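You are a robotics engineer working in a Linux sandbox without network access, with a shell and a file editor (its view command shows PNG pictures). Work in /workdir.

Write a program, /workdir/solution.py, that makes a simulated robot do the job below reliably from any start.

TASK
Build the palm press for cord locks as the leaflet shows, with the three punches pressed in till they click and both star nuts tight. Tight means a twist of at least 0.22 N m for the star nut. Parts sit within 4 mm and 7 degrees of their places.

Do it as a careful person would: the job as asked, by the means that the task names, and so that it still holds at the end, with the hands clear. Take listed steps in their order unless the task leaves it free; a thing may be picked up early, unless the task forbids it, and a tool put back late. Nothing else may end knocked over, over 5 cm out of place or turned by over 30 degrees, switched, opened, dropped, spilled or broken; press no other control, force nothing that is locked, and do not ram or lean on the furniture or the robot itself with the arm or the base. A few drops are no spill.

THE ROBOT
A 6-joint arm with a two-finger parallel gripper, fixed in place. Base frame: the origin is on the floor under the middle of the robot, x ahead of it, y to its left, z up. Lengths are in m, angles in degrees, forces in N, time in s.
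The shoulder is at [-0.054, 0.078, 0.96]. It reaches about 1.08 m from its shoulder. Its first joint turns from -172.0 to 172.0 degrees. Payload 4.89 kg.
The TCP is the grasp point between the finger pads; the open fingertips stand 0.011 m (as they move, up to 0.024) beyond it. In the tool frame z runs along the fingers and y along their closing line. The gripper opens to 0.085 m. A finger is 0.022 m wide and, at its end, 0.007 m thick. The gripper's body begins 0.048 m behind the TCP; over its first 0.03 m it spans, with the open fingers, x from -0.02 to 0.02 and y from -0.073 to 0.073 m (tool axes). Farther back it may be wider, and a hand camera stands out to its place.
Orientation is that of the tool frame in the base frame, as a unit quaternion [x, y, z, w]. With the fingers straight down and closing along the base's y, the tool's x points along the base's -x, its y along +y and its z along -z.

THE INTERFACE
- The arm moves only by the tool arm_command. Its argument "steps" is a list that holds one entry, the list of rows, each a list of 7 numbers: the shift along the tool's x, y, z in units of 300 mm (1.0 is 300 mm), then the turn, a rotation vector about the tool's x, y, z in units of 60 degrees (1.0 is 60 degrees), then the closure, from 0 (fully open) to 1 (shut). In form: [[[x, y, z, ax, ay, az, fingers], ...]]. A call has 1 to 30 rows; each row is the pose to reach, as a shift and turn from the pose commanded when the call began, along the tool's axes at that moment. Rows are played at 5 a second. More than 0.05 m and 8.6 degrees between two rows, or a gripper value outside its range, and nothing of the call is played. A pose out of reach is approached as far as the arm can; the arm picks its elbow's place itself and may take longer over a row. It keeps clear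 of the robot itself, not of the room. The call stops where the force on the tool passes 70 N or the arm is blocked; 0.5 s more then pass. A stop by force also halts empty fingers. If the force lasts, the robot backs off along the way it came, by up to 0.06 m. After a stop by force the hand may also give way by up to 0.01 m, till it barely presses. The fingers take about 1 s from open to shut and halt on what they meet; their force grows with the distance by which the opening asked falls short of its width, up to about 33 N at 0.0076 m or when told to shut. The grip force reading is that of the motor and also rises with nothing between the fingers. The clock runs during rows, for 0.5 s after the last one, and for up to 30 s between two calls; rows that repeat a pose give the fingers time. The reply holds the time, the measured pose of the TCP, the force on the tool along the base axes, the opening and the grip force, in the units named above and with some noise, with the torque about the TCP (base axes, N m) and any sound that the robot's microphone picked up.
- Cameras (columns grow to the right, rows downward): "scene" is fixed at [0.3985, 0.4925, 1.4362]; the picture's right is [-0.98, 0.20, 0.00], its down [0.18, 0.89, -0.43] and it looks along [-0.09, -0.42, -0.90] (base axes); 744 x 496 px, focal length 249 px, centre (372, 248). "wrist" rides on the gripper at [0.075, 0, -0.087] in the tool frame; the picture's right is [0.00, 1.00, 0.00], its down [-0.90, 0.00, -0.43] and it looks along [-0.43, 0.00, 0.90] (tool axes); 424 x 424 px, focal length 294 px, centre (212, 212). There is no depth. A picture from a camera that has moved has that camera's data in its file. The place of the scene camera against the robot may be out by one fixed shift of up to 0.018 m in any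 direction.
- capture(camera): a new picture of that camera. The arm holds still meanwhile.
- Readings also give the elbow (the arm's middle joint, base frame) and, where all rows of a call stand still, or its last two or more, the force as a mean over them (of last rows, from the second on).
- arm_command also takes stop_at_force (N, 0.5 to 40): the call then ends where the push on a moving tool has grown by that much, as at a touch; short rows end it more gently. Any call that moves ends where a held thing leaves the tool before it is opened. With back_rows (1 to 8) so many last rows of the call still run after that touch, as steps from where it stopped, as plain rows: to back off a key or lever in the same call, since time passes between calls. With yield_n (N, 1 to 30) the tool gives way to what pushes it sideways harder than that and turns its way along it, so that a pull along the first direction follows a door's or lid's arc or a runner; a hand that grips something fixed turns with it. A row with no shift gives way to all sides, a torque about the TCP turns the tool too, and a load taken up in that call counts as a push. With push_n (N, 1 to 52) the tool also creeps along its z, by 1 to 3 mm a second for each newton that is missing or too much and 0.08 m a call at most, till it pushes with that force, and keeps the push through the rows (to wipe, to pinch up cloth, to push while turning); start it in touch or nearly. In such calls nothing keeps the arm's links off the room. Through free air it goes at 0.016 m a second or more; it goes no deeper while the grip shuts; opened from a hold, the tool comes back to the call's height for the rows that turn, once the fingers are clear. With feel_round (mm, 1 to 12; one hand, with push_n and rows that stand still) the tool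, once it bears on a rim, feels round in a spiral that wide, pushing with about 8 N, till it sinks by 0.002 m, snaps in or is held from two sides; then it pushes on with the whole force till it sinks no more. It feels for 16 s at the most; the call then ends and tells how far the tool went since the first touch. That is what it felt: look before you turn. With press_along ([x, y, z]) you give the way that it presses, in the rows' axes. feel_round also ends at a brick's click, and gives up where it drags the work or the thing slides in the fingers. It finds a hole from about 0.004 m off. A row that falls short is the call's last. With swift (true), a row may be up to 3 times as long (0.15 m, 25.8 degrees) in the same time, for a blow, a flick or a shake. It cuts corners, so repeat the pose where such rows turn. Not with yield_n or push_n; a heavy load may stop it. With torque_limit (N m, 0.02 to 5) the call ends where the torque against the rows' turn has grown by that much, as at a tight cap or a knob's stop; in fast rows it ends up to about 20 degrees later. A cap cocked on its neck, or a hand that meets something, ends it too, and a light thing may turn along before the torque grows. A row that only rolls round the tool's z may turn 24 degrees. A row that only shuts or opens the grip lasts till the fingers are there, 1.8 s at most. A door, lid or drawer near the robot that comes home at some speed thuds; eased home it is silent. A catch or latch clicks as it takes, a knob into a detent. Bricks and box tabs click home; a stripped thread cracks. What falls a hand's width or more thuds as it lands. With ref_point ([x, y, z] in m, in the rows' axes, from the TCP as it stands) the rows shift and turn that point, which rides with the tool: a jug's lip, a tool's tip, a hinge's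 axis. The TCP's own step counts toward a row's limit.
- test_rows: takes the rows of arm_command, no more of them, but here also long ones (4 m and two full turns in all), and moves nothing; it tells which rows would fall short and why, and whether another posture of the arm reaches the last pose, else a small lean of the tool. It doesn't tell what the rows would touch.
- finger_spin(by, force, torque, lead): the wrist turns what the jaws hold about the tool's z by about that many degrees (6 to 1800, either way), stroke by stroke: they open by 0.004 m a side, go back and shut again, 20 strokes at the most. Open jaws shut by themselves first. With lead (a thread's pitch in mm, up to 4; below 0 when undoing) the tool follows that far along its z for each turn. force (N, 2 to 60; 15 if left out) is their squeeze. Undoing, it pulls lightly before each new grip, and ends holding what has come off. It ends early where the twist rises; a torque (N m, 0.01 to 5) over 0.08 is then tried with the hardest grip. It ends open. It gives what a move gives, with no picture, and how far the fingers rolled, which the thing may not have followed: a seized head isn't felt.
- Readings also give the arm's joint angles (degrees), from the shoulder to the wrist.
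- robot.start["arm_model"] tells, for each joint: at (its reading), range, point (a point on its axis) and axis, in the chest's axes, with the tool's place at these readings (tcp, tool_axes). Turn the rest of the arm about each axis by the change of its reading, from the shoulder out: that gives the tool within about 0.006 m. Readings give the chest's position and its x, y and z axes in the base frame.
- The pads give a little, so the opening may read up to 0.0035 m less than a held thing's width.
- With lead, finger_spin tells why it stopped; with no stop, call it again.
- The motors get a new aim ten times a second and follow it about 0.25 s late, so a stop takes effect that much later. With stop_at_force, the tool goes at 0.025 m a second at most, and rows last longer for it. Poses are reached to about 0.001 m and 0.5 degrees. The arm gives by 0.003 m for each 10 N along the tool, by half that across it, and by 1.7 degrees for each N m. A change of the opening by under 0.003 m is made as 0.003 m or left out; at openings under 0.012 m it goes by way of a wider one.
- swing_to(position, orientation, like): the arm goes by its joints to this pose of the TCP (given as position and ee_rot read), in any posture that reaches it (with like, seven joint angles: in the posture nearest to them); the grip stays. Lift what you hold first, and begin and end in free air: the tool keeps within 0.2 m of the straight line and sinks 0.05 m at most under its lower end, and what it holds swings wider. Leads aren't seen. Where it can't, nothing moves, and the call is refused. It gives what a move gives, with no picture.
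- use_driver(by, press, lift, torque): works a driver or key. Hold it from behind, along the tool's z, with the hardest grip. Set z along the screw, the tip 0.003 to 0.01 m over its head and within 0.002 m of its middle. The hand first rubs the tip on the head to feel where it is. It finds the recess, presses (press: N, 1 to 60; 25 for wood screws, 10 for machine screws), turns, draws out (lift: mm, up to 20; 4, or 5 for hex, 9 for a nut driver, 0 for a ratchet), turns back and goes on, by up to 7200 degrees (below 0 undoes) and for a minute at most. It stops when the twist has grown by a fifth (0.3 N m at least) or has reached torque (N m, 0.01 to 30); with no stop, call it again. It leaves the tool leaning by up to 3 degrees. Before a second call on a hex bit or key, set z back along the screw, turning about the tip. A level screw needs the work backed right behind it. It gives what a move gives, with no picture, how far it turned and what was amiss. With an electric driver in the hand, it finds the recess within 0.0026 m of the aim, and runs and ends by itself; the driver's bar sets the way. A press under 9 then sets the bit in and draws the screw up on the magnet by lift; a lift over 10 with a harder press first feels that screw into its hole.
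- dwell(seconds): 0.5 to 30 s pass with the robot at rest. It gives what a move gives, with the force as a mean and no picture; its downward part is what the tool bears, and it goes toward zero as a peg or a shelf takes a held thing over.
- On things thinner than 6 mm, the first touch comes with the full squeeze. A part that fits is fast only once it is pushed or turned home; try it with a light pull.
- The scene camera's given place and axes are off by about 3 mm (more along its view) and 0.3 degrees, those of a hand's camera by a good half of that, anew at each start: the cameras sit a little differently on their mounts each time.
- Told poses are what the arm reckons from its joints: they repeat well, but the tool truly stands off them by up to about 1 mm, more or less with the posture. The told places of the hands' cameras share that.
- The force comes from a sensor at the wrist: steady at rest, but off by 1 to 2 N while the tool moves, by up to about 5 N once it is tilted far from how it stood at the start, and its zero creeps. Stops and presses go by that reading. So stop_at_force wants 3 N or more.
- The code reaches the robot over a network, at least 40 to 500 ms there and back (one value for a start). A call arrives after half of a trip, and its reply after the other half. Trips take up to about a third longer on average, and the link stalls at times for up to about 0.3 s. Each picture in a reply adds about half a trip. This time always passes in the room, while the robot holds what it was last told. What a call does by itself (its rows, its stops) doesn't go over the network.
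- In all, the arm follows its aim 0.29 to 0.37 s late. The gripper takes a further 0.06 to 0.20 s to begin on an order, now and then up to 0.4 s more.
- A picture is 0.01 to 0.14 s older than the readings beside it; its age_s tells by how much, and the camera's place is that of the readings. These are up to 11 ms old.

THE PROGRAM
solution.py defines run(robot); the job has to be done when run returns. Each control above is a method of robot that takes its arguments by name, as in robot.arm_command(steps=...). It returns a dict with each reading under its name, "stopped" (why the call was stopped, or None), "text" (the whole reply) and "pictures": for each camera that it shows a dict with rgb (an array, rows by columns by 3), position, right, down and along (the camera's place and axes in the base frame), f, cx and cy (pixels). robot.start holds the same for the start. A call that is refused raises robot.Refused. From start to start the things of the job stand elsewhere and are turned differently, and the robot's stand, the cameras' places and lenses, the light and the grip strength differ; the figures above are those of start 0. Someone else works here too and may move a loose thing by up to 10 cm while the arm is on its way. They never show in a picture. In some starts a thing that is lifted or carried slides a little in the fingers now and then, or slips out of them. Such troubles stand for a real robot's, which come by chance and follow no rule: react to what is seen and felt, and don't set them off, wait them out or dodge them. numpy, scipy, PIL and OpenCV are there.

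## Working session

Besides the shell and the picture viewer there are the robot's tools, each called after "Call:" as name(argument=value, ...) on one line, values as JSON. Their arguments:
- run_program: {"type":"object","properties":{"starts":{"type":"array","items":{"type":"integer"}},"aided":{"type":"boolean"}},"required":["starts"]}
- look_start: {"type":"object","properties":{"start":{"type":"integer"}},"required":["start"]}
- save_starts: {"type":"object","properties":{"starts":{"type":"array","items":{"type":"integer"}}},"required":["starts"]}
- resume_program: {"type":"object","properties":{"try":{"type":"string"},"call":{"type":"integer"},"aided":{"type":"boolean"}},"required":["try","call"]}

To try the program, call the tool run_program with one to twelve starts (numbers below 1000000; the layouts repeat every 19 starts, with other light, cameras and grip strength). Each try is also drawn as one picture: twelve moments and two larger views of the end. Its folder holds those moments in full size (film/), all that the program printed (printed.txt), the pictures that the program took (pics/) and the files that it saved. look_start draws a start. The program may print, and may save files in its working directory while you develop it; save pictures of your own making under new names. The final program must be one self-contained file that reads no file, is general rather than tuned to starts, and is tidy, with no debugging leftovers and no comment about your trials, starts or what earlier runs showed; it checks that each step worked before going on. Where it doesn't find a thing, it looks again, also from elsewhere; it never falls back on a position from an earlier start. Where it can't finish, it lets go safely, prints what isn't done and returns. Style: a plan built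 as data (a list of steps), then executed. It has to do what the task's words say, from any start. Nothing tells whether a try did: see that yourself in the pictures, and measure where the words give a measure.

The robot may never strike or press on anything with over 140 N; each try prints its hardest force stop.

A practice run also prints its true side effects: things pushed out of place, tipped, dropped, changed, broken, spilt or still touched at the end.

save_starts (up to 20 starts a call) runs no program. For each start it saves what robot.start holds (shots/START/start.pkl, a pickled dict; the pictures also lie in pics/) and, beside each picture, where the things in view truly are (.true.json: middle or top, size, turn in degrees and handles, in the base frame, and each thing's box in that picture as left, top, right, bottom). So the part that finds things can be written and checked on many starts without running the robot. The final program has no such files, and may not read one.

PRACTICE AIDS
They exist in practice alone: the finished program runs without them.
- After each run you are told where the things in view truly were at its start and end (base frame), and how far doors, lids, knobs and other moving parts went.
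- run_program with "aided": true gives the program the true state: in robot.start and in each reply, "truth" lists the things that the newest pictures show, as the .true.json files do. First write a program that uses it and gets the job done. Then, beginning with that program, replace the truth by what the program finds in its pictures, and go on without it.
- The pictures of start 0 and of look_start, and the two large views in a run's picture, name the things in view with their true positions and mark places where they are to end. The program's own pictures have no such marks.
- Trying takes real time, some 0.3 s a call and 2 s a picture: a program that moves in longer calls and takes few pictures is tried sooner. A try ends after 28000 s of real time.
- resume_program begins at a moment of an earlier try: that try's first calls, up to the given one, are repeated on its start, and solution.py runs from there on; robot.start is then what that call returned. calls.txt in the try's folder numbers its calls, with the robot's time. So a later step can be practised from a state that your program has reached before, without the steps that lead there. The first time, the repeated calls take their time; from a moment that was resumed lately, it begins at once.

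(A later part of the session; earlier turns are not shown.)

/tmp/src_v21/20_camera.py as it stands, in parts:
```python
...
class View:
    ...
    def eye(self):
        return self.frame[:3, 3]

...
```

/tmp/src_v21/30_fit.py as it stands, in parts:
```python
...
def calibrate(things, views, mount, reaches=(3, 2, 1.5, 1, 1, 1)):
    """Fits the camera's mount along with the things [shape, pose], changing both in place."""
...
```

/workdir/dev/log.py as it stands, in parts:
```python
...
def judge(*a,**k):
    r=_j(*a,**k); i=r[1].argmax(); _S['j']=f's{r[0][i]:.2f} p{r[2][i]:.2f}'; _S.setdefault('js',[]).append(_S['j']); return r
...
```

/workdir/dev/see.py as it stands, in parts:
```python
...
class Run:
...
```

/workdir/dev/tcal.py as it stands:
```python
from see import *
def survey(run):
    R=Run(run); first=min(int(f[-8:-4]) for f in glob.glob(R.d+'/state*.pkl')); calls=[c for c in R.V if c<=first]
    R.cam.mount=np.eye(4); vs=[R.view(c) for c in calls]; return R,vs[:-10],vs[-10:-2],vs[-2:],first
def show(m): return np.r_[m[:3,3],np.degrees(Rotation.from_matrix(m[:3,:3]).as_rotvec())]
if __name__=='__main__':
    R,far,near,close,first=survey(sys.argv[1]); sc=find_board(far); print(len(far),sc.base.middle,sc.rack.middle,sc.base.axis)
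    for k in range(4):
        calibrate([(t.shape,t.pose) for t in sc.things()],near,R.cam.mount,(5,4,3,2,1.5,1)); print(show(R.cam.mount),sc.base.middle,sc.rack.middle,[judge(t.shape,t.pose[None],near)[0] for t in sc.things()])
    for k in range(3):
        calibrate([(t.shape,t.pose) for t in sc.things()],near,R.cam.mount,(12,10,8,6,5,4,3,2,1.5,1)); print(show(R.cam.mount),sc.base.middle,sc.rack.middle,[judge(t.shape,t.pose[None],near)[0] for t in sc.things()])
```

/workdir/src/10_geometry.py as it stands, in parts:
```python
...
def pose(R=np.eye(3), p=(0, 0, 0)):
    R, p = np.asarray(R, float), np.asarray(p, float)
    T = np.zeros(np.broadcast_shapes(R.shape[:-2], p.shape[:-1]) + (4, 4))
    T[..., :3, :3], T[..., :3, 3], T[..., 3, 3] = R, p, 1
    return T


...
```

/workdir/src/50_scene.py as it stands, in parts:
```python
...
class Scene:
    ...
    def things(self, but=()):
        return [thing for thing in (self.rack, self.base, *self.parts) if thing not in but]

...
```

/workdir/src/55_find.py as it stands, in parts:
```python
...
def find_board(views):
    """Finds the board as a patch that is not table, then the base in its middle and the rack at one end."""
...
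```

```bash
cd /workdir && cat src/80_build.py && cat src/40_arm.py
```

```text
# ---------------------------------------------------------------- building

TIGHT, PITCH = .3, 1.25
TOUCH = 4
ATTEMPTS = 20
# Where a part that bears on a rim feels for its hole, in units of its play: along the camera's sight, and across it.
PECKS = np.array(sorted(((1.08 * (i + j % 2 / 2), .92 * j) for i in range(-5, 6) for j in range(-3, 4)),
                        key=lambda step: np.hypot(step[0], 1.7 * step[1]))[:33])
GUIDES = {'punch': 'ram', 'rod': 'bridge'}


class Builder:
    """Carries out the steps of the plan."""

    def __init__(self, robot):
        self.arm = Arm(robot)
        self.watcher = Watcher(self.arm)
        self.held = self.grip = self.width = None
        self.clicks_before, self.tight = 0, False

    @property
    def scene(self):
        return self.watcher.scene

    @property
    def planner(self):
        return self.watcher.planner

    def survey(self):
        self.watcher.find_work()

    def home(self, kind, at, views=(), but=()):
        """Where a part belongs: over its place on the base, or in its hole in the ram or the bridge."""
        base = self.scene.base
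        guide = next((part for part in self.scene.parts if part.built and part.kind == GUIDES.get(kind)), base)
        frame = self.watcher.locate(guide, views, but) if views else guide.pose
        along = frame[:3, 0] * np.sign(frame[:3, 0] @ base.pose[:3, 0])
        height = frame[2, 3] - guide.middle[2] + base.middle[2] + SEATS[kind].home - SHAPES[kind].bottom
        level = unit(along * [1, 1, 0])
        on_axis = frame[:3, 3] + along * at + frame[:3, 2] * (guide is base) * SEATS[kind].rims[-1]
        return pose(np.c_[level, np.cross(Z, level), Z], [*on_axis[:2], height])

    def seat(self, kind, at):
        return self.planner.seat(kind, self.home(kind, at))

    def fit(self, kind, at):
        """Brings a part of a kind to its place in the press, over as many moves as that takes."""
        self.clicks_before, self.tight, part = self.arm.clicks, False, None
        for _ in range(ATTEMPTS):
            part = part if part in self.scene.parts else self.choose(kind)
            if part is None:
                self.watcher.search_all(kind)
            elif not self.watcher.examine(part):
                self.watcher.search(part.middle)
            elif np.linalg.norm(part.middle - self.home(kind, at)[:3, 3]) < 5 and self.settle(part, at):
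                return
            elif not (move := self.planner.plan(part, self.seat(kind, at))):
                self.make_room(part)
                part = None
            elif not self.pick(part, move):
                self.watcher.search(part.middle)
            elif not move.berth.entry:
                self.put_down(move.berth)
            elif self.put_in(at) and self.settle(part, at):
                return
            else:
                self.watcher.check_base()
        raise Unfinished(f'no {kind} could be brought to its place')

    def choose(self, kind):
        """The loose part of a kind that lies in the way on the base, or else is surest to be there and has most room."""
        def promise(part):
            room = nearest(self.scene.things([part]), part.skin).mean()
            on_base = (abs(carry(inverse(self.scene.base.pose), part.middle[None])[0, :2]) < SHAPES['base'].slab[:2]).all()
            return 40 * on_base + room + 30 * min(part.merit, .5) - 10 * len(part.misses)
        return max(self.scene.loose(kind), key=promise, default=None)

    def make_room(self, part):
        """Frees a part that cannot be gripped: sets aside a loose neighbour, or else shoves the part itself."""
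        arm, watcher = self.arm, self.watcher
        for other in self.scene.loose():
            if other is not part and not other.misses and other.distance(part.skin).min() < 20 and watcher.examine(other):
                berth = self.planner.rest(other, abs(other.axis[2]) < .5 and other.kind not in BARS)
                move = berth and self.planner.move(other, berth, holds(other.kind), 40)
                if move and self.pick(other, move):
                    return self.put_down(berth)
        if push := self.planner.shove(part):
            first, last = push
            part.misses.append(first)
            arm.set_opening(0)
            if not watcher.go(shifted(first, Z * HOVER)) and not arm.line(first, 3, stop_at_force=TOUCH + 1):
                arm.line(last, 4, stop_at_force=12)
            arm.line(shifted(arm.aim, 4 * unit(first[:3, 3] - last[:3, 3]) + Z * HOVER), 8)
            watcher.search(arm.tool[:3, 3])
            watcher.check_base()

    def pick(self, part, move):
        """Grips a part and lifts it. Tells whether it is in the hand."""
        arm, hold = self.arm, inverse(part.pose) @ move.tool
        arm.set_opening(move.opening)
        part.misses.append(move.tool)
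        if self.watcher.go(backed(move.tool, HOVER)) or not self.watcher.confirm(part):
            return False
        if self.grasp(part, move, part.pose @ hold):
            rises = np.arange(38, 150, 6)
            clear = nearest(self.scene.things([part]), part.skin + Z * rises[:, None, None]).min(1) > 3
            if not arm.line(shifted(arm.aim, Z * rises[clear.argmax()]), 4, stop_at_force=15):
                part.misses.clear()
                return True
            self.let_go(part.pose)
        return False

    def grasp(self, part, move, tool):
        """Comes down on a part and shuts the fingers. Backs off unless they then hold something of the right width."""
        arm = self.arm
        arm.set_opening(move.opening)
        if gaps(arm.aim, backed(tool, HOVER))[0] > 8:
            self.watcher.go(backed(tool, HOVER))
        arm.play([backed(tool, rise) for rise in (*np.arange(HOVER, 6, -4), 6, 4, 2, 0, 0)], stop_at_force=TOUCH + 1)
        if gaps(arm.tool, tool)[0] < move.hold.leeway:
            arm.open_to(0)
            if abs(arm.opening - move.hold.width) < 3.5:
                part.pose = tool @ inverse(move.hold.tool)
                reached = tool if gaps(arm.tool, tool)[0] < 1.5 else arm.tool
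                self.held, self.grip, self.width = part, inverse(reached) @ part.pose, move.hold.width
                return True
            arm.open_to(move.opening)
        arm.line(backed(arm.aim, HOVER), 10)
        return False

    def dropped(self):
        """Whether the part has slipped out. If so, it is looked for."""
        arm, part = self.arm, self.held
        if arm.reading['stopped']:
            arm.play([arm.aim] * 2)
        if arm.opening > self.width / 3:
            return False
        self.held = None
        self.scene.parts.remove(part)
        arm.line(shifted(arm.aim, Z * 20), 10)
        arm.open_to(self.width + 8)
        self.watcher.search((arm.tool @ self.grip)[:3, 3])
        return True

    def hover(self, berth):
        """Carries the held part over a berth and looks at how it is held. Gives its place, its rise and the views."""
        part = self.held
        for _ in range(3):
            _, place, rise = self.planner.leave(part, self.grip, self.width, berth, 60)
            if place is None:
                break
            load = carry(self.grip, part.shape.skin[::4])
            inward = place[:3, 1] * np.sign(place[:3, 1] @ (self.arm.kinematics.origin - place[:3, 3]))
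            views, before = [], self.grip
            for aside in (inward * 50, 0) if part.kind in BARS and berth.entry else (0,):
                stopped = self.watcher.go(shifted(place, aside + Z * (berth.entry + 17)) @ inverse(before), [part], load)
                if self.dropped():
                    return None
                views.append(self.watcher.shoot())
            self.grip = self.watcher.in_hand(part, before, views[-1])
            part.pose = views[-1].tool @ self.grip
            distance, degrees = gaps(before, self.grip)
            if not stopped and distance < 3 and degrees < 5:
                return place, rise, views

    def let_go(self, resting):
        """Opens the fingers and draws them off the part, which then rests at the given pose."""
        arm = self.arm
        self.held.pose, self.held = resting, None
        arm.open_to(self.width + 8)
        arm.line(backed(arm.aim, HOVER), 8)

    def put_down(self, *berths):
        """Sets the held part on the ground, at the first of the berths that it can reach."""
        for berth in filter(None, berths):
            if self.held and (found := self.hover(berth)):
                place, rise, _ = found
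                heights = [12, 8, 5, *np.arange(3, rise - 2, -1)]
                self.arm.play([shifted(place, Z * h) @ inverse(self.grip) for h in heights], stop_at_force=TOUCH)
                if not self.dropped():
                    self.let_go(place)
        if self.held:
            self.set_aside()

    def set_aside(self):
        """Lowers the held part onto free ground, whichever way it is held."""
        arm, part = self.arm, self.held
        spot = next((point for _, point in self.planner.free_spots(part, 1)), part.middle)
        tool = pose(swing(arm.aim[:3, 2], -Z) @ arm.aim[:3, :3], spot)
        load = carry(self.grip, part.shape.skin[::4])
        tool = shifted(tool, Z * max(load[:, 2].max(), fingertip(self.width)))
        self.watcher.go(shifted(tool, Z * 20), [part], load)
        if not self.dropped():
            arm.line(shifted(tool, -Z * 5), 2, stop_at_force=TOUCH)
            self.let_go(arm.tool @ self.grip)

    def put_in(self, at):
        """Takes the held part to the press and lets go of it there. Tells whether it went in."""
        part, kind, tried = self.held, self.held.kind, []
        for _ in range(3):
            usual = self.home(kind, at)
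            found = self.hover(self.seat(kind, at))
            if not found or any(max(gaps(self.grip, grip)) < .7 for grip in tried):
                break
            place, rise, views = found
            tried.append(self.grip)
            if self.lower(self.home(kind, at, views) @ inverse(usual) @ place, rise):
                if kind == 'nut':
                    self.spin()
                self.let_go(place)
                return True
            if not self.held:
                return False
        if self.held:
            self.put_down(*(self.planner.rest(part, lying) for lying in (kind in TOP_HEAVY, kind not in BARS)))
        return False

    def lower(self, place, rise):
        """Lowers the held part past its rims, feeling for the hole where it bears on one. Tells whether it is caught."""
        arm, kind = self.arm, self.held.kind
        seat, underside = SEATS[kind], Z[None] * SHAPES[kind].bottom
        rims, lowest = np.array([*seat.rims, seat.home]), seat.home + rise - 1
        floor = carry(place, underside)[0, 2] - seat.home
        across = unit(arm.aim[:3, 1] * [1, 1, 0])

        def height():
            return carry(arm.tool @ self.grip, underside)[0, 2] - floor

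        count, deepest, centre = 0, np.inf, np.zeros(3)
        while count < len(PECKS):
            twisted = place @ pose(turn(Z, (0, .35, -.35)[count % 3] * (kind in BARS)))
            aside = centre + seat.play * PECKS[count] @ [np.cross(across, Z), across]
            heights = [min(height() + 2.2 * (count > 0), rims[0] + 10)]
            while heights[-1] > lowest:
                heights.append(max(lowest, heights[-1] - np.clip(abs(heights[-1] - rims).min() - 1.5, .8, 4.5)))
            tools = [shifted(twisted, aside + Z * (h - seat.home)) @ inverse(self.grip) for h in heights]
            arm.play([shifted(arm.aim, Z * 2.2), tools[0], *tools] if count else tools, stop_at_force=TOUCH)
            if self.dropped():
                return False
            if height() < seat.caught:
                return True
            count += 1
            if height() < deepest - 2.5:
                on_rim = abs(height() - rims).min() < 2.5 or height() > rims[0]
                if kind == 'bridge' and not on_rim:
                    break
                centre = aside if on_rim else ((arm.tool @ self.grip) - place)[:3, 3] * [1, 1, 0]
                count, deepest = int(on_rim), height()
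        arm.line(shifted(arm.aim, Z * (rims[0] + 24 - height())), 4, stop_at_force=15)
        return False

    def inspect(self, part, at):
        """Looks for a part along its way into the press. Gives how far it is from its place, if it is there at all."""
        seat, home = SEATS[part.kind], self.home(part.kind, at)
        part.pose = home
        views = self.watcher.close_views(part, .8 * self.scene.base.pose[:3, 1])
        self.watcher.follow_base(views, [part])
        home, fits = self.home(part.kind, at, views, [part]), []
        for rise in np.arange(0, seat.rims[0] - seat.home + 15, 28):
            part.pose = shifted(home, Z * rise)
            fits.append(refit(part, views, self.scene))
            if fits[-1].merit > SURE_MERIT:
                break
        best = max(fits, key=lambda fit: fit.merit)
        part.pose, part.merit = self.home(part.kind, at) @ inverse(home) @ best.pose, best.merit
        if part.merit > LEAST_MERIT and np.linalg.norm((best.middle - home[:3, 3])[:2]) < 3.6 and angle(part.axis, Z) < 7:
            return best.middle[2] - home[2, 3]

    def settle(self, part, at):
        """Checks that a part sits in its place, and helps a bush or a nut the rest of the way."""
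        for _ in range(4):
            rise = self.inspect(part, at)
            if rise is not None and abs(rise) < SEATS[part.kind].slack and (part.kind != 'nut' or self.tight):
                part.pose, part.built = levelled(part.pose), True
                return True
            if rise is None or part.kind not in ('bush', 'nut') or rise > 14:
                return False
            if part.kind == 'bush':
                self.centre_ram()
            elif self.grasp_in_place(part, at):
                if self.tight:
                    self.arm.note(self.arm.robot.finger_spin(by=-360, force=15, lead=-PITCH))
                self.spin()
                self.let_go(part.pose)
        return False

    def grasp_in_place(self, part, at):
        move = self.planner.move(part, self.seat(part.kind, at), seat_holds(part.kind), 30)
        return move and self.grasp(part, move, move.tool)

    def centre_ram(self):
        """Moves the ram about on its springs, so that a bush that stands on it drops into its hole."""
        ram = next(part for part in self.scene.parts if part.kind == 'ram')
        if self.inspect(ram, 0) is not None and self.grasp_in_place(ram, 0):
            home = self.home('ram', 0)
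            home = home @ pose(turn(Z, 180 * (home[:3, 0] @ ram.pose[:3, 0] < 0)), Z * (ram.middle[2] - home[2, 3]))
            rounds = np.linspace(0, 3, 40)
            spiral = pose(p=turn(Z, 360 * rounds) @ X * rounds[:, None] * .5)
            self.arm.play(home @ [np.eye(4), *spiral, np.eye(4), np.eye(4)] @ inverse(self.grip), stop_at_force=TOUCH + 2)
            self.let_go(home)

    def spin(self):
        """Turns the nut between the fingers down its stud, till it has twice in a row withstood the twist."""
        stops = []
        while len(stops) < 8 and stops[-2:] != [True, True]:
            stopped = self.arm.note(self.arm.robot.finger_spin(by=1800, force=15, torque=TIGHT, lead=PITCH))
            stops.append('torque' in (stopped or ''))
            if stopped and not stops[-1]:
                break
        self.tight = stops[-2:] == [True, True]

    def press(self, at):
        """Pushes a punch down with the shut fingertips, harder and harder till it clicks."""
        arm = self.arm
        punch = min((part for part in self.scene.parts if part.built and part.kind == 'punch'),
                    key=lambda part: np.linalg.norm(part.middle - self.home('punch', at)[:3, 3]))
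        tools = pose(turn(Z, np.arange(0, 360, 15)) @ DOWN, punch.middle + Z * (punch.shape.top + fingertip(0)))
        cost = self.planner.strain(tools) + self.planner.crowding(shifted(tools, -Z * 5), 0, [punch])
        tool = tools[(cost + gaps(tools, arm.aim)[1] / 200).argmin()]
        for _ in range(3):
            if arm.clicks > self.clicks_before:
                return
            arm.set_opening(0)
            self.watcher.go(shifted(tool, Z * 15))
            arm.line(shifted(tool, -Z * 4), 1.5, stop_at_force=TOUCH)
            for force in (20, 32, 43, 52):
                if arm.clicks == self.clicks_before:
                    arm.play([arm.aim] * 10, push_n=force)
            arm.line(shifted(tool, Z * 35), 6, 2)
        if arm.clicks == self.clicks_before:
            raise Unfinished('a punch does not click')

    def stand_clear(self):
        """Puts down whatever is held and lifts the hand well away from the work."""
        if self.held:
            self.set_aside()
        if self.scene:
            self.watcher.go(self.planner.raised(self.arm.aim, self.scene.table + 300))


PLAN = [
    ('find the base and the parts', Builder.survey),
    *[('put a nest cup into its pocket', Builder.fit, 'cup', at) for at in (0, -NEST, NEST)],
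    *[('put a stop collar onto its post', Builder.fit, 'collar', at) for at in (-POST, POST)],
    *[('put a die spring onto its post', Builder.fit, 'spring', at) for at in (-POST, POST)],
    ('lay the ram onto the springs', Builder.fit, 'ram', 0),
    *[('put a guide bush into the ram', Builder.fit, 'bush', at) for at in (-POST, POST)],
    *[step for at in (0, -NEST, NEST) for step in (('put a punch into the ram', Builder.fit, 'punch', at),
                                                   ('press that punch till it clicks', Builder.press, at))],
    ('lay the bridge onto the posts', Builder.fit, 'bridge', 0),
    *[('screw a star nut tight', Builder.fit, 'nut', at) for at in (-POST, POST)],
    ('put the push rod through the bridge', Builder.fit, 'rod', 0),
]


def run(robot):
    builder, steps = Builder(robot), list(PLAN)
    try:
        while steps:
            _, action, *details = steps[0]
            action(builder, *details)
            steps.pop(0)
        print('The press is built.')
    except (Unfinished, robot.Refused) as reason:
        print(f'Stopped: {reason}. Not done: ' + '; '.join(step[0] for step in steps))
    builder.stand_clear()


# ---------------------------------------------------------------- the arm

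DOWN = np.diag([-1., 1, -1])
ROWS_PER_CALL = 30


class Kinematics:
    """Closed-form kinematics of the six joints, with the elbow up and the wrist outward."""

    def __init__(self, start):
        model = start['arm_model']
        point, axis = 1000 * np.array(model['point']), np.array(model['axis'])
        self.origin = 1000 * np.array(start['chest position']) + point[0]
        self.upper, self.fore = (np.linalg.norm(np.cross(point[b] - point[a], axis[1])) for a, b in ((1, 3), (3, 4)))
        self.side = (point[5] - point[0]) @ axis[1]
        self.link = (point[5] - point[6]) @ axis[5]
        self.hand = (1000 * np.array(model['tcp']) - point[5]) @ axis[6]
        self.limits = np.radians(np.array(model['range'])[[0, 1, 3, 4, 5, 6]])

    def solve(self, T):
        """The joint angles for tool poses, and how many degrees they have to spare."""
        x, z = T[..., :3, 0], T[..., :3, 2]
        wrist = T[..., :3, 3] - self.hand * z - self.origin
        q1 = np.arctan2(wrist[..., 1], wrist[..., 0]) - np.arcsin(
            np.clip(self.side / np.hypot(wrist[..., 0], wrist[..., 1]), -1, 1))
        out = np.stack([np.cos(q1), np.sin(q1), 0 * q1], -1)
        across = np.cross(Z, out)
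        back = unit(np.cross(across, z))
        end = wrist + self.link * back
        r, h = (end * out).sum(-1), end[..., 2]
        q3 = np.arccos(np.clip((r * r + h * h - self.upper ** 2 - self.fore ** 2) / (2 * self.upper * self.fore), -1, 1))
        q2 = np.arctan2(r, h) - np.arctan2(self.fore * np.sin(q3), self.upper + self.fore * np.cos(q3))
        q4 = q2 + q3 + np.arctan2(-back[..., 2], -(back * out).sum(-1))
        q5 = np.arccos(np.clip((z * across).sum(-1), -1, 1))
        q6 = np.arctan2((np.cross(back, x) * z).sum(-1), (back * x).sum(-1))
        q = np.stack([q1, q2, q3, q4, q5, q6], -1)
        spare = np.degrees(np.minimum(q - self.limits[:, 0], self.limits[:, 1] - q)) - [2, 2, 10, 4, 20, 4]
        return q, spare.min(-1)

    def chain(self, q):
        """The tool's poses at joint angles, and balls (centres, radii) that cover the forearm and the wrist."""
        q1, q2, q3, q4, q5, q6 = (q[..., k, None] for k in range(6))
        out = np.cos(q1) * X + np.sin(q1) * Y
        across = np.cross(Z, out)
        upper, fore, back = (np.sin(a) * out + np.cos(a) * Z for a in (q2, q2 + q3, q2 + q3 - q4 - np.pi / 2))
        z = np.cos(q5) * across + np.sin(q5) * np.cross(back, across)
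        x = np.cos(q6) * back + np.sin(q6) * np.cross(z, back)
        end = self.origin + self.upper * upper + self.fore * fore
        wrist = end + self.side * across - self.link * back
        centres = ([end - d * fore + 7 * across for d in (50, 100, 150, 200)]
                   + [end + d * across for d in (-20, 30, 80, self.side)]
                   + [wrist + d * back for d in (50, self.link + 35)] + [wrist + d * z for d in (-30, 15, 60, 95)])
        return pose(np.stack([x, np.cross(z, x), z], -1), wrist + self.hand * z), np.stack(centres, -2), 48

    def sweep(self, start, goal, stride, degrees):
        """Tool poses on the way of an even turn of the joints."""
        a, b = self.solve(start)[0], self.solve(goal)[0]
        fine = self.chain(a + (b - a) * np.linspace(0, 1, 41)[:, None])[0]
        count = int(np.ceil(40 * max(step.max() / most for step, most in zip(gaps(fine[1:], fine[:-1]), (stride, degrees)))))
        return np.array([*self.chain(a + (b - a) * np.arange(1, count)[:, None] / max(count, 1))[0], goal])


class Arm:
    """Moves the tool and keeps its latest readings."""

    def __init__(self, robot):
        self.robot, self.kinematics = robot, Kinematics(robot.start)
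        self.closure, self.clicks = 0., 0
        self.note(robot.start)

    def note(self, reading, aim=None):
        """Takes in a reading. Rows count from the commanded pose, which is the last aim unless the call ended early."""
        self.reading = reading
        self.tool = pose(Rotation.from_quat(reading['ee_rot']).as_matrix(), 1000 * np.array(reading['position']))
        self.opening = 1000 * reading['opening']
        self.force = np.array(reading.get('mean force') or reading['contact_force'])
        self.clicks += bool(re.search('heard.*(snap|click)', reading['text']))
        if aim is None or reading['stopped']:
            self.aim = self.tool
        else:
            distance, degrees = gaps(aim, self.tool)
            pressing = np.linalg.norm(self.force) > 4
            self.aim = between(aim, self.tool, 0 if pressing else 1 if distance > 1.3 or degrees > .7 else .2)
        return reading['stopped']

    def play(self, poses, **options):
        """Runs through the poses, one a row. Tells why it was stopped, if it was."""
        poses = np.array(poses)
        while len(poses):
            rows = inverse(self.aim) @ poses[:ROWS_PER_CALL]
            turns = np.degrees(Rotation.from_matrix(rows[:, :3, :3]).as_rotvec())
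            count = int(np.cumprod(np.linalg.norm(turns, axis=1) < 165).sum())
            rows = np.c_[rows[:, :3, 3] / 300, turns / 60, np.full(len(rows), self.closure)][:count]
            aim = None if 'push_n' in options else poses[count - 1]
            if self.note(self.robot.arm_command(steps=[rows.tolist()], **options), aim):
                return self.reading['stopped']
            poses = poses[count:]

    def line(self, goal, stride=40, rest=0, **options):
        """Goes straight to a pose and stays there for some rows."""
        return self.play([*straight(self.aim, goal, stride), *[goal] * rest], **options)

    def set_opening(self, opening):
        """Sets the opening that the next rows ask for."""
        self.closure = float(np.clip(1 - opening / FULL_OPENING, 0, 1))

    def open_to(self, opening):
        self.set_opening(opening)
        self.play([self.aim] * 4)


def gaps(A, B):
    """The distance and the angle between poses."""
    trace = (A[..., :3, :3] * B[..., :3, :3]).sum((-1, -2))
    return np.linalg.norm(A[..., :3, 3] - B[..., :3, 3], axis=-1), np.degrees(np.arccos(np.clip(trace / 2 - .5, -1, 1)))


def straight(A, B, stride=40):
    distance, degrees = gaps(A, B)
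    count = max(1, int(np.ceil(max(distance / stride, degrees / 7.5))))
    return between(A, B, np.arange(1, count + 1) / count)
```

```bash
cd /workdir && export OMP_NUM_THREADS=1 OPENBLAS_NUM_THREADS=1 && cat > dev/tcal2.py <<'EOF'
from tcal import *
import copy
for d in sorted(sum((glob.glob(f'/workdir/runs/{p}_start*') for p in sys.argv[1:]),[])):
    run=os.path.basename(d)
    R=Run(run); used=R.cam.mount.copy()
    R,far,near,close,first=survey(run); sc0=find_board(far)
    if sc0 is None: print(run,'no board'); continue
    print(run,'far',len(far),'base',sc0.base.middle,'used',show(used))
    for name,re_ in (('old',(5,4,3,2,1.5,1)*3),('wide',(12,10,8,6,5,4,3,2,1.5,1)*2)):
        sc=copy.deepcopy(sc0); R.cam.mount[:]=np.eye(4); t=time.time()
        calibrate([(t_.shape,t_.pose) for t_ in sc.things()],near,R.cam.mount,re_)
        print('   ',name,show(R.cam.mount),sc.base.middle,sc.rack.middle,np.array([judge(t_.shape,t_.pose[None],near)[0][0] for t_ in sc.things()]),round(time.time()-t,1),flush=True)
EOF
cd dev; (python3 tcal2.py 023 > /tmp/c023.txt 2>&1 &) ; python3 tcal2.py 020 > /tmp/c020.txt 2>&1; sleep 5; cat /tmp/c023.txt /tmp/c020.txt
```

```text
023_start111 far 2 base [728.4  203.9  747.19] used [-0.83  0.62  0.18 -0.14 -0.15 -0.01]
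    old [-0.85  0.16  0.74 -0.19 -0.16 -0.01] [729.83 201.77 748.71] [800.25 -42.8  749.11] [0.69 0.8 ] 0.4
    wide [-0.84  0.45  0.64 -0.15 -0.16 -0.02] [729.81 201.79 748.94] [800.21 -42.79 749.23] [0.7  0.81] 0.4
023_start112 far 2 base [628.85 299.73 747.68] used [ 0.78 -0.4   1.42 -0.11 -0.   -0.17]
    old [ 0.57 -0.99  1.91 -0.17  0.01 -0.15] [629.02 299.8  748.05] [699.17  54.87 748.4 ] [0.81 0.75] 0.5
    wide [ 0.58 -0.99  1.9  -0.17  0.   -0.15] [629.02 299.8  748.05] [699.17  54.87 748.4 ] [0.81 0.75] 0.5
023_start113 far 2 base [725.16 248.05 752.03] used [ 0.06  2.37  6.91  0.11  0.29 -0.05]
    old [ 0.42  2.75  4.28  0.06  0.24 -0.08] [728.23 250.66 752.28] [798.49   6.   752.37] [0.71 0.81] 0.4
    wide [ 0.38  2.86  4.27  0.08  0.24 -0.08] [728.23 250.65 752.33] [798.48   6.   752.37] [0.71 0.81] 0.4
023_start114 far 2 base [681.57 300.6  754.09] used [-0.52 -1.12 -0.88  0.06  0.07  0.08]
    old [ 0.41 -1.34 -0.62  0.02 -0.05  0.02] [680.79 300.46 749.11] [750.8   55.52 749.7 ] [0.74 0.83] 0.6
    wide [ 0.34 -1.13 -0.65  0.06 -0.04  0.02] [680.78 300.47 749.22] [750.78  55.52 749.75] [0.74 0.83] 0.6
023_start115 far 2 base [780.09 298.28 749.16] used [-0.55  1.1   2.64  0.12  0.11 -0.05]
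    old [-0.32  1.14  2.33  0.12  0.09 -0.07] [779.41 299.21 750.06] [849.78  54.17 749.99] [0.74 0.83] 0.5
    wide [-0.32  1.15  2.36  0.12  0.09 -0.07] [779.41 299.21 750.04] [849.79  54.16 749.95] [0.74 0.83] 0.6
023_start116 far 2 base [628.63 300.23 749.46] used [-0.29  0.2  -1.55 -0.03  0.07  0.14]
    old [-0.05 -0.15  0.94  0.02  0.03  0.12] [628.89 300.73 746.37] [699.26  55.67 746.34] [0.71 0.81] 0.4
    wide [-0.05 -0.15  0.93  0.02  0.03  0.12] [628.9  300.73 746.38] [699.26  55.67 746.36] [0.72 0.81] 0.4
023_start117 far 2 base [729.12 202.11 753.7 ] used [-0.45  0.12  0.11  0.16 -0.14 -0.03]
    old [-1.15 -0.6   0.74  0.07 -0.04 -0.01] [730.45 200.14 748.32] [802.06 -45.02 748.29] [0.56 0.75] 0.4
    wide [-0.94 -0.54  0.44  0.07 -0.07 -0.02] [730.39 200.17 748.65] [802.1  -45.03 748.6 ] [0.55 0.75] 0.4
023_start118 far 2 base [630.87 252.88 749.35] used [-2.09 -0.71 -0.74  0.07 -0.07 -0.02]
    old [-2.15 -0.12 -0.97  0.15 -0.06 -0.01] [629.77 250.21 749.56] [699.51   5.12 749.89] [0.83 0.87] 0.4
    wide [-2.15 -0.12 -0.95  0.15 -0.06 -0.01] [629.77 250.21 749.54] [699.51   5.11 749.87] [0.83 0.87] 0.6
023_start119 far 2 base [675.05 251.13 762.71] used [-0.15 -0.45  1.96  0.22 -0.06 -0.52]
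    old [ 0.44 -0.89  2.08  0.1  -0.14 -0.59] [677.48 251.79 752.66] [748.54   6.16 750.22] [0.38 0.38] 0.4
    wide [-2.91 -0.82  0.12  0.02 -0.22 -0.06] [680.31 250.12 749.27] [750.78   5.11 749.81] [0.78 0.83] 0.6
023_start120 far 2 base [681.37 302.19 756.01] used [-1.47 -0.24 -1.75  0.09 -0.13 -0.07]
    old [-1.43 -0.27 -0.77  0.12 -0.14 -0.09] [681.83 300.49 748.54] [751.91  55.28 748.78] [0.79 0.87] 0.9
    wide [-1.44 -0.22 -0.79  0.13 -0.14 -0.09] [681.83 300.5  748.57] [751.91  55.29 748.81] [0.79 0.87] 0.5
023_start121 far 2 base [731.99 199.94 748.62] used [ 0.12  1.3  -1.86  0.07  0.02  0.04]
    old [ 0.32  0.5  -0.17 -0.02  0.   -0.03] [731.45 200.32 748.36] [801.75 -44.8  749.44] [0.8  0.85] 0.5
    wide [ 0.28  0.52 -0.12 -0.01  0.01 -0.03] [731.45 200.33 748.31] [801.89 -44.82 749.29] [0.8  0.85] 0.6
023_start122 far 2 base [680.68 300.23 750.96] used [-0.45  0.62 -2.37  0.05 -0.08  0.13]
    old [-0.54  0.35 -2.13  0.01 -0.08  0.12] [681.24 299.41 747.94] [751.25  54.32 748.75] [0.76 0.76] 0.4
    wide [-0.54  0.37 -2.12  0.02 -0.08  0.12] [681.24 299.41 747.95] [751.25  54.31 748.75] [0.75 0.76] 0.5
020_start76 far 2 base [677.54 302.61 751.78] used [-2.24  1.17 -2.11 -0.06 -0.23  0.05]
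    old [-1.93 -0.1  -1.18 -0.22 -0.28  0.02] [680.59 298.66 748.24] [750.56  53.63 748.9 ] [0.7  0.82] 0.5
    wide [-2.33  0.51 -1.23 -0.12 -0.22  0.05] [680.45 298.72 748.54] [750.52  53.63 749.  ] [0.71 0.83] 0.5
020_start78 far 2 base [630.62 297.63 747.69] used [ 0.98  1.13 -1.23  0.1   0.18  0.11]
    old [0.67 0.72 0.02 0.1  0.23 0.13] [628.99 299.65 747.99] [699.32  54.61 747.9 ] [0.66 0.8 ] 0.3
    wide [0.69 0.71 0.01 0.1  0.23 0.13] [628.99 299.65 747.99] [699.32  54.61 747.91] [0.66 0.8 ] 0.4
020_start79 far 2 base [730.05 199.68 743.48] used [-0.19  0.35 -0.96 -0.19 -0.05  0.06]
    old [-0.4  -0.24  0.66 -0.22 -0.02  0.05] [729.95 200.1  747.03] [800.64 -45.07 747.13] [0.74 0.82] 0.4
    wide [-0.45 -0.22  0.63 -0.22 -0.01  0.05] [729.94 200.1  747.08] [800.82 -45.06 747.06] [0.74 0.82] 0.7
020_start84 far 2 base [680.27 300.15 750.88] used [-1.89 -1.46  0.23 -0.1   0.13 -0.07]
    old [-1.6  -0.78 -1.98 -0.06  0.11 -0.09] [680.27 300.21 751.14] [750.26  55.24 751.36] [0.74 0.82] 0.4
    wide [-1.56 -0.73 -1.97 -0.05  0.11 -0.09] [680.26 300.2  751.16] [750.27  55.24 751.35] [0.74 0.83] 0.6
020_start87 far 2 base [579.61 301.18 753.14] used [ 0.64  0.02  1.22  0.12 -0.16  0.11]
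    old [ 0.79 -0.01  0.97  0.12 -0.17  0.1 ] [579.72 300.78 749.57] [649.65  55.63 749.72] [0.75 0.84] 0.4
    wide [ 0.73  0.12  0.93  0.13 -0.16  0.1 ] [579.67 300.78 749.62] [649.66  55.64 749.76] [0.75 0.83] 0.5
020_start88 far 2 base [679.29 251.65 752.16] used [-0.14  1.02  4.3   0.15 -0.11 -0.16]
    old [-0.05  1.14  4.61  0.18 -0.12 -0.16] [680.52 250.41 749.02] [750.35   5.32 749.35] [0.73 0.85] 0.6
    wide [-0.07  1.1   4.64  0.18 -0.12 -0.16] [680.53 250.41 748.98] [750.35   5.31 749.31] [0.73 0.85] 0.4
020_start89 far 2 base [729.26 299.57 758.32] used [-2.35 -0.17  3.06  0.17  0.11 -0.27]
    old [-2.12 -0.64  2.71  0.07  0.09 -0.3 ] [730.07 299.15 749.55] [801.15  54.25 750.53] [0.67 0.77] 0.4
    wide [-2.14 -0.69  2.77  0.06  0.09 -0.3 ] [730.08 299.15 749.47] [801.16  54.24 750.44] [0.67 0.77] 0.4
020_start90 far 2 base [729.43 300.5  748.13] used [ 0.06  1.18 -3.93 -0.04 -0.13  0.07]
    old [ 0.03  1.05 -3.62 -0.04 -0.14  0.08] [730.38 299.9  748.83] [800.1   54.46 750.17] [0.62 0.72] 0.5
    wide [ 0.02  1.02 -3.58 -0.04 -0.14  0.08] [730.39 299.9  748.77] [800.12  54.46 750.11] [0.62 0.72] 0.4
020_start91 far 2 base [581.56 250.76 752.11] used [ 1.03  0.8   0.28  0.18 -0.18 -0.02]
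    old [ 0.85  0.84  0.46  0.19 -0.18 -0.02] [580.86 250.39 749.09] [650.59   5.24 749.58] [0.75 0.85] 0.6
    wide [ 0.83  0.84  0.49  0.2  -0.18 -0.02] [580.86 250.39 749.07] [650.59   5.23 749.55] [0.75 0.85] 0.4
020_start92 far 2 base [731.68 200.34 743.15] used [ 0.93 -0.35 -1.84 -0.06  0.1   0.01]
    old [ 0.49 -0.58 -0.79 -0.06  0.18  0.02] [729.43 199.97 747.32] [800.29 -45.14 747.38] [0.79 0.87] 0.4
    wide [ 0.48 -0.65 -0.72 -0.07  0.18  0.02] [729.44 199.98 747.21] [800.31 -45.14 747.29] [0.79 0.87] 0.5
020_start93 far 2 base [628.2  302.49 754.26] used [-1.86 -0.6   2.13  0.05 -0.01 -0.04]
    old [-1.71 -0.59  1.48  0.02 -0.05 -0.03] [629.39 300.46 749.55] [699.56  55.72 750.26] [0.74 0.73] 0.4
    wide [-1.71 -0.61  1.48  0.02 -0.05 -0.03] [629.38 300.45 749.53] [699.56  55.72 750.26] [0.74 0.73] 0.5
020_start94 far 2 base [729.43 249.7  752.  ] used [ 0.02  0.15 -1.1   0.12  0.02 -0.08]
    old [-0.24  0.3  -1.07  0.15  0.04 -0.08] [729.83 249.3  749.08] [800.52   4.07 749.23] [0.6  0.76] 0.4
    wide [-0.08  0.13 -1.25  0.11  0.03 -0.09] [729.8  249.3  749.22] [799.53   4.08 749.67] [0.61 0.76] 0.5
```

```bash
cd /workdir && cat src/20_camera.py
```

```text
# ---------------------------------------------------------------- the hand and its camera

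FULL_OPENING = 85.
FINGER_HALF_WIDTH = 11.


def fingertip(opening):
    """How far the fingertips stand beyond the TCP: they ride on swinging links."""
    return np.sqrt(57.1 ** 2 - (opening / 2 - 4.9) ** 2) - 32


def finger_boxes(opening):
    """Boxes (low corner, high corner) in the tool frame around the finger on the +y side."""
    inner, tip, w = opening / 2, fingertip(opening), FINGER_HALF_WIDTH
    return [((-w, inner, tip - 14), (w, inner + 8, tip)),
            ((-w, inner, tip - 38), (w, inner + 14, tip - 14)),
            ((-14, inner + 4, tip - 50), (14, inner + 26, tip - 38)),
            ((-19.5, max(inner - 3, 0), tip - 68), (19.5, inner + 32, tip - 50)),
            ((-19.5, 0, -107), (19.5, max(inner + 32, 66), max(tip - 68, -48)))]


class Camera:
    """What is learnt about the hand's camera: the error of its mount and its colour cast."""

    HUES = np.arange(-.6, .6, .01)
    USUAL_WOOD = np.array([.16, -.25, 5.05])

    def __init__(self):
        self.mount = np.eye(4)
        self.hues_seen = np.zeros((len(self.HUES) - 1,) * 2)

    def wood_hue(self, colours):
        """The hue of the wood: that which best accounts for both the wood and the table in all pictures so far."""
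        self.hues_seen += np.histogram2d(colours[:, 0], colours[:, 1], [self.HUES] * 2)[0]
        seen = np.sqrt(ndimage.gaussian_filter(self.hues_seen, 3))
        hues = np.stack(np.meshgrid(*[self.HUES[:-1] + .005] * 2, indexing='ij'), -1)
        usual = np.exp(-.5 * ((hues - self.USUAL_WOOD[:2]) ** 2).sum(-1) / .18 ** 2)
        merit = usual * (seen + ndimage.shift(seen, -100 * np.array(SHADES['table'][0][1:3]), order=0))
        return hues.reshape(-1, 2)[merit.argmax()]

    def paint_odds(self, rgb, usable):
        """For each paint, how well (0 to 255) each pixel goes with it."""
        log = np.log(rgb + 4)
        colour = np.stack([log[..., 0] - log[..., 1], log[..., 2] - log[..., 1], log.mean(-1)])
        colour[:2] -= self.wood_hue(colour[:, usable > 0].T)[:, None, None].astype(np.float32)
        coarse = colour[:, ::4, ::4]
        table = np.array(SHADES['table'][0][1:4])
        on_wood, on_table = (np.hypot(coarse[0] - hue[0], .7 * (coarse[1] - hue[1])) < .07 for hue in (0 * table, table))
        ground = (on_wood | on_table) & (usable[::4, ::4] > 0)
        light = coarse[2] - on_table * table[2]
        level = np.median(np.r_[light[ground], np.full(200, self.USUAL_WOOD[2])])
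        ground = (ground & (abs(light - level) < .7)).astype(float)
        light = level + cv2.GaussianBlur(ground * (light - level), (0, 0), 7) / (cv2.GaussianBlur(ground, (0, 0), 7) + .02)
        colour[2] -= cv2.resize(light, rgb.shape[1::-1])
        likely = np.zeros((len(PAINTS),) + rgb.shape[:2], np.float32)
        for layer, shades in zip(likely, SHADES.values()):
            for share, *shade in shades:
                near = 6 / (6 + sum(((c - mean) / width) ** 2 for c, mean, width in zip(colour, shade, shade[3:])))
                layer += float(share / np.prod(shade[3:])) * (near * near) ** 2 * np.sqrt(near)
        likely[:2] *= 10
        rivals = likely[:2].sum(0) + .3 * likely[2:].sum(0) + .05
        likely[:2] /= rivals
        likely[2:] /= rivals + .7 * likely[2:]
        return (255 * likely).astype(np.uint8)


def camera_pose(picture):
    return pose(np.c_[picture['right'], picture['down'], picture['along']], 1000 * np.asarray(picture['position']))


class View:
    """One picture of the hand's camera."""

    def __init__(self, picture, tool, opening, camera):
        self.told, self.tool, self.camera = camera_pose(picture), tool, camera
        self.f, self.centre = picture['f'], np.array([picture['cx'], picture['cy']]) - .5
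        rgb = cv2.GaussianBlur(np.asarray(picture['rgb'], np.float32), (0, 0), .6)
        self.whole = np.pad(np.ones(np.array(rgb.shape[:2]) - 6, np.uint8), 3)
        self.past_hand = self.whole.copy()
        for box, side in itertools.product(finger_boxes(opening), (1, -1)):
            corners = np.array(list(itertools.product(*zip(*box)))) * [1, side, 1]
            hull = cv2.convexHull(np.round(self.project(carry(tool, corners))).astype(np.int32))
            cv2.fillConvexPoly(self.past_hand, hull, 0)
        self.past_hand = cv2.erode(self.past_hand, np.ones((9, 9)), borderValue=1)
        self.paint = camera.paint_odds(rgb, self.past_hand)
        self.trust = self.past_hand * np.where(rgb[..., :2].min(-1) > 246, 1, 8).astype(np.uint8)
        self.image = 255 * (rgb / 255) ** .7
        coils = cv2.morphologyEx(self.paint[PAINTS.index('green')], cv2.MORPH_CLOSE, np.ones((7, 7))) / np.float32(255)
        self.image += .6 * coils[..., None] * (np.float32([40, 190, 40]) - self.image)

    @property
    def frame(self):
        """The camera's pose, with the error of its mount taken out."""
        return self.told @ self.camera.mount

    @property
    def eye(self):
        return self.frame[:3, 3]

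    def project(self, points):
        frame = self.frame
        q = (points - frame[:3, 3]) @ frame[:3, :3]
        return q[..., :2] * self.f / np.maximum(q[..., 2:], 5) + self.centre

    def read(self, layer, pixels):
        """A layer's values at the pixels, zero outside the picture."""
        flat = pixels.astype(np.float32).reshape(-1, 2)
        rows = np.concatenate([flat, np.zeros((256 - len(flat) % 256, 2), np.float32)]).reshape(-1, 256, 2)
        values = cv2.remap(layer, rows, None, cv2.INTER_LINEAR)
        return values.reshape(-1, *layer.shape[2:])[:len(flat)].reshape(pixels.shape[:-1] + layer.shape[2:])

    def shows(self, points):
        return self.read(self.past_hand, self.project(points)) > 0
```

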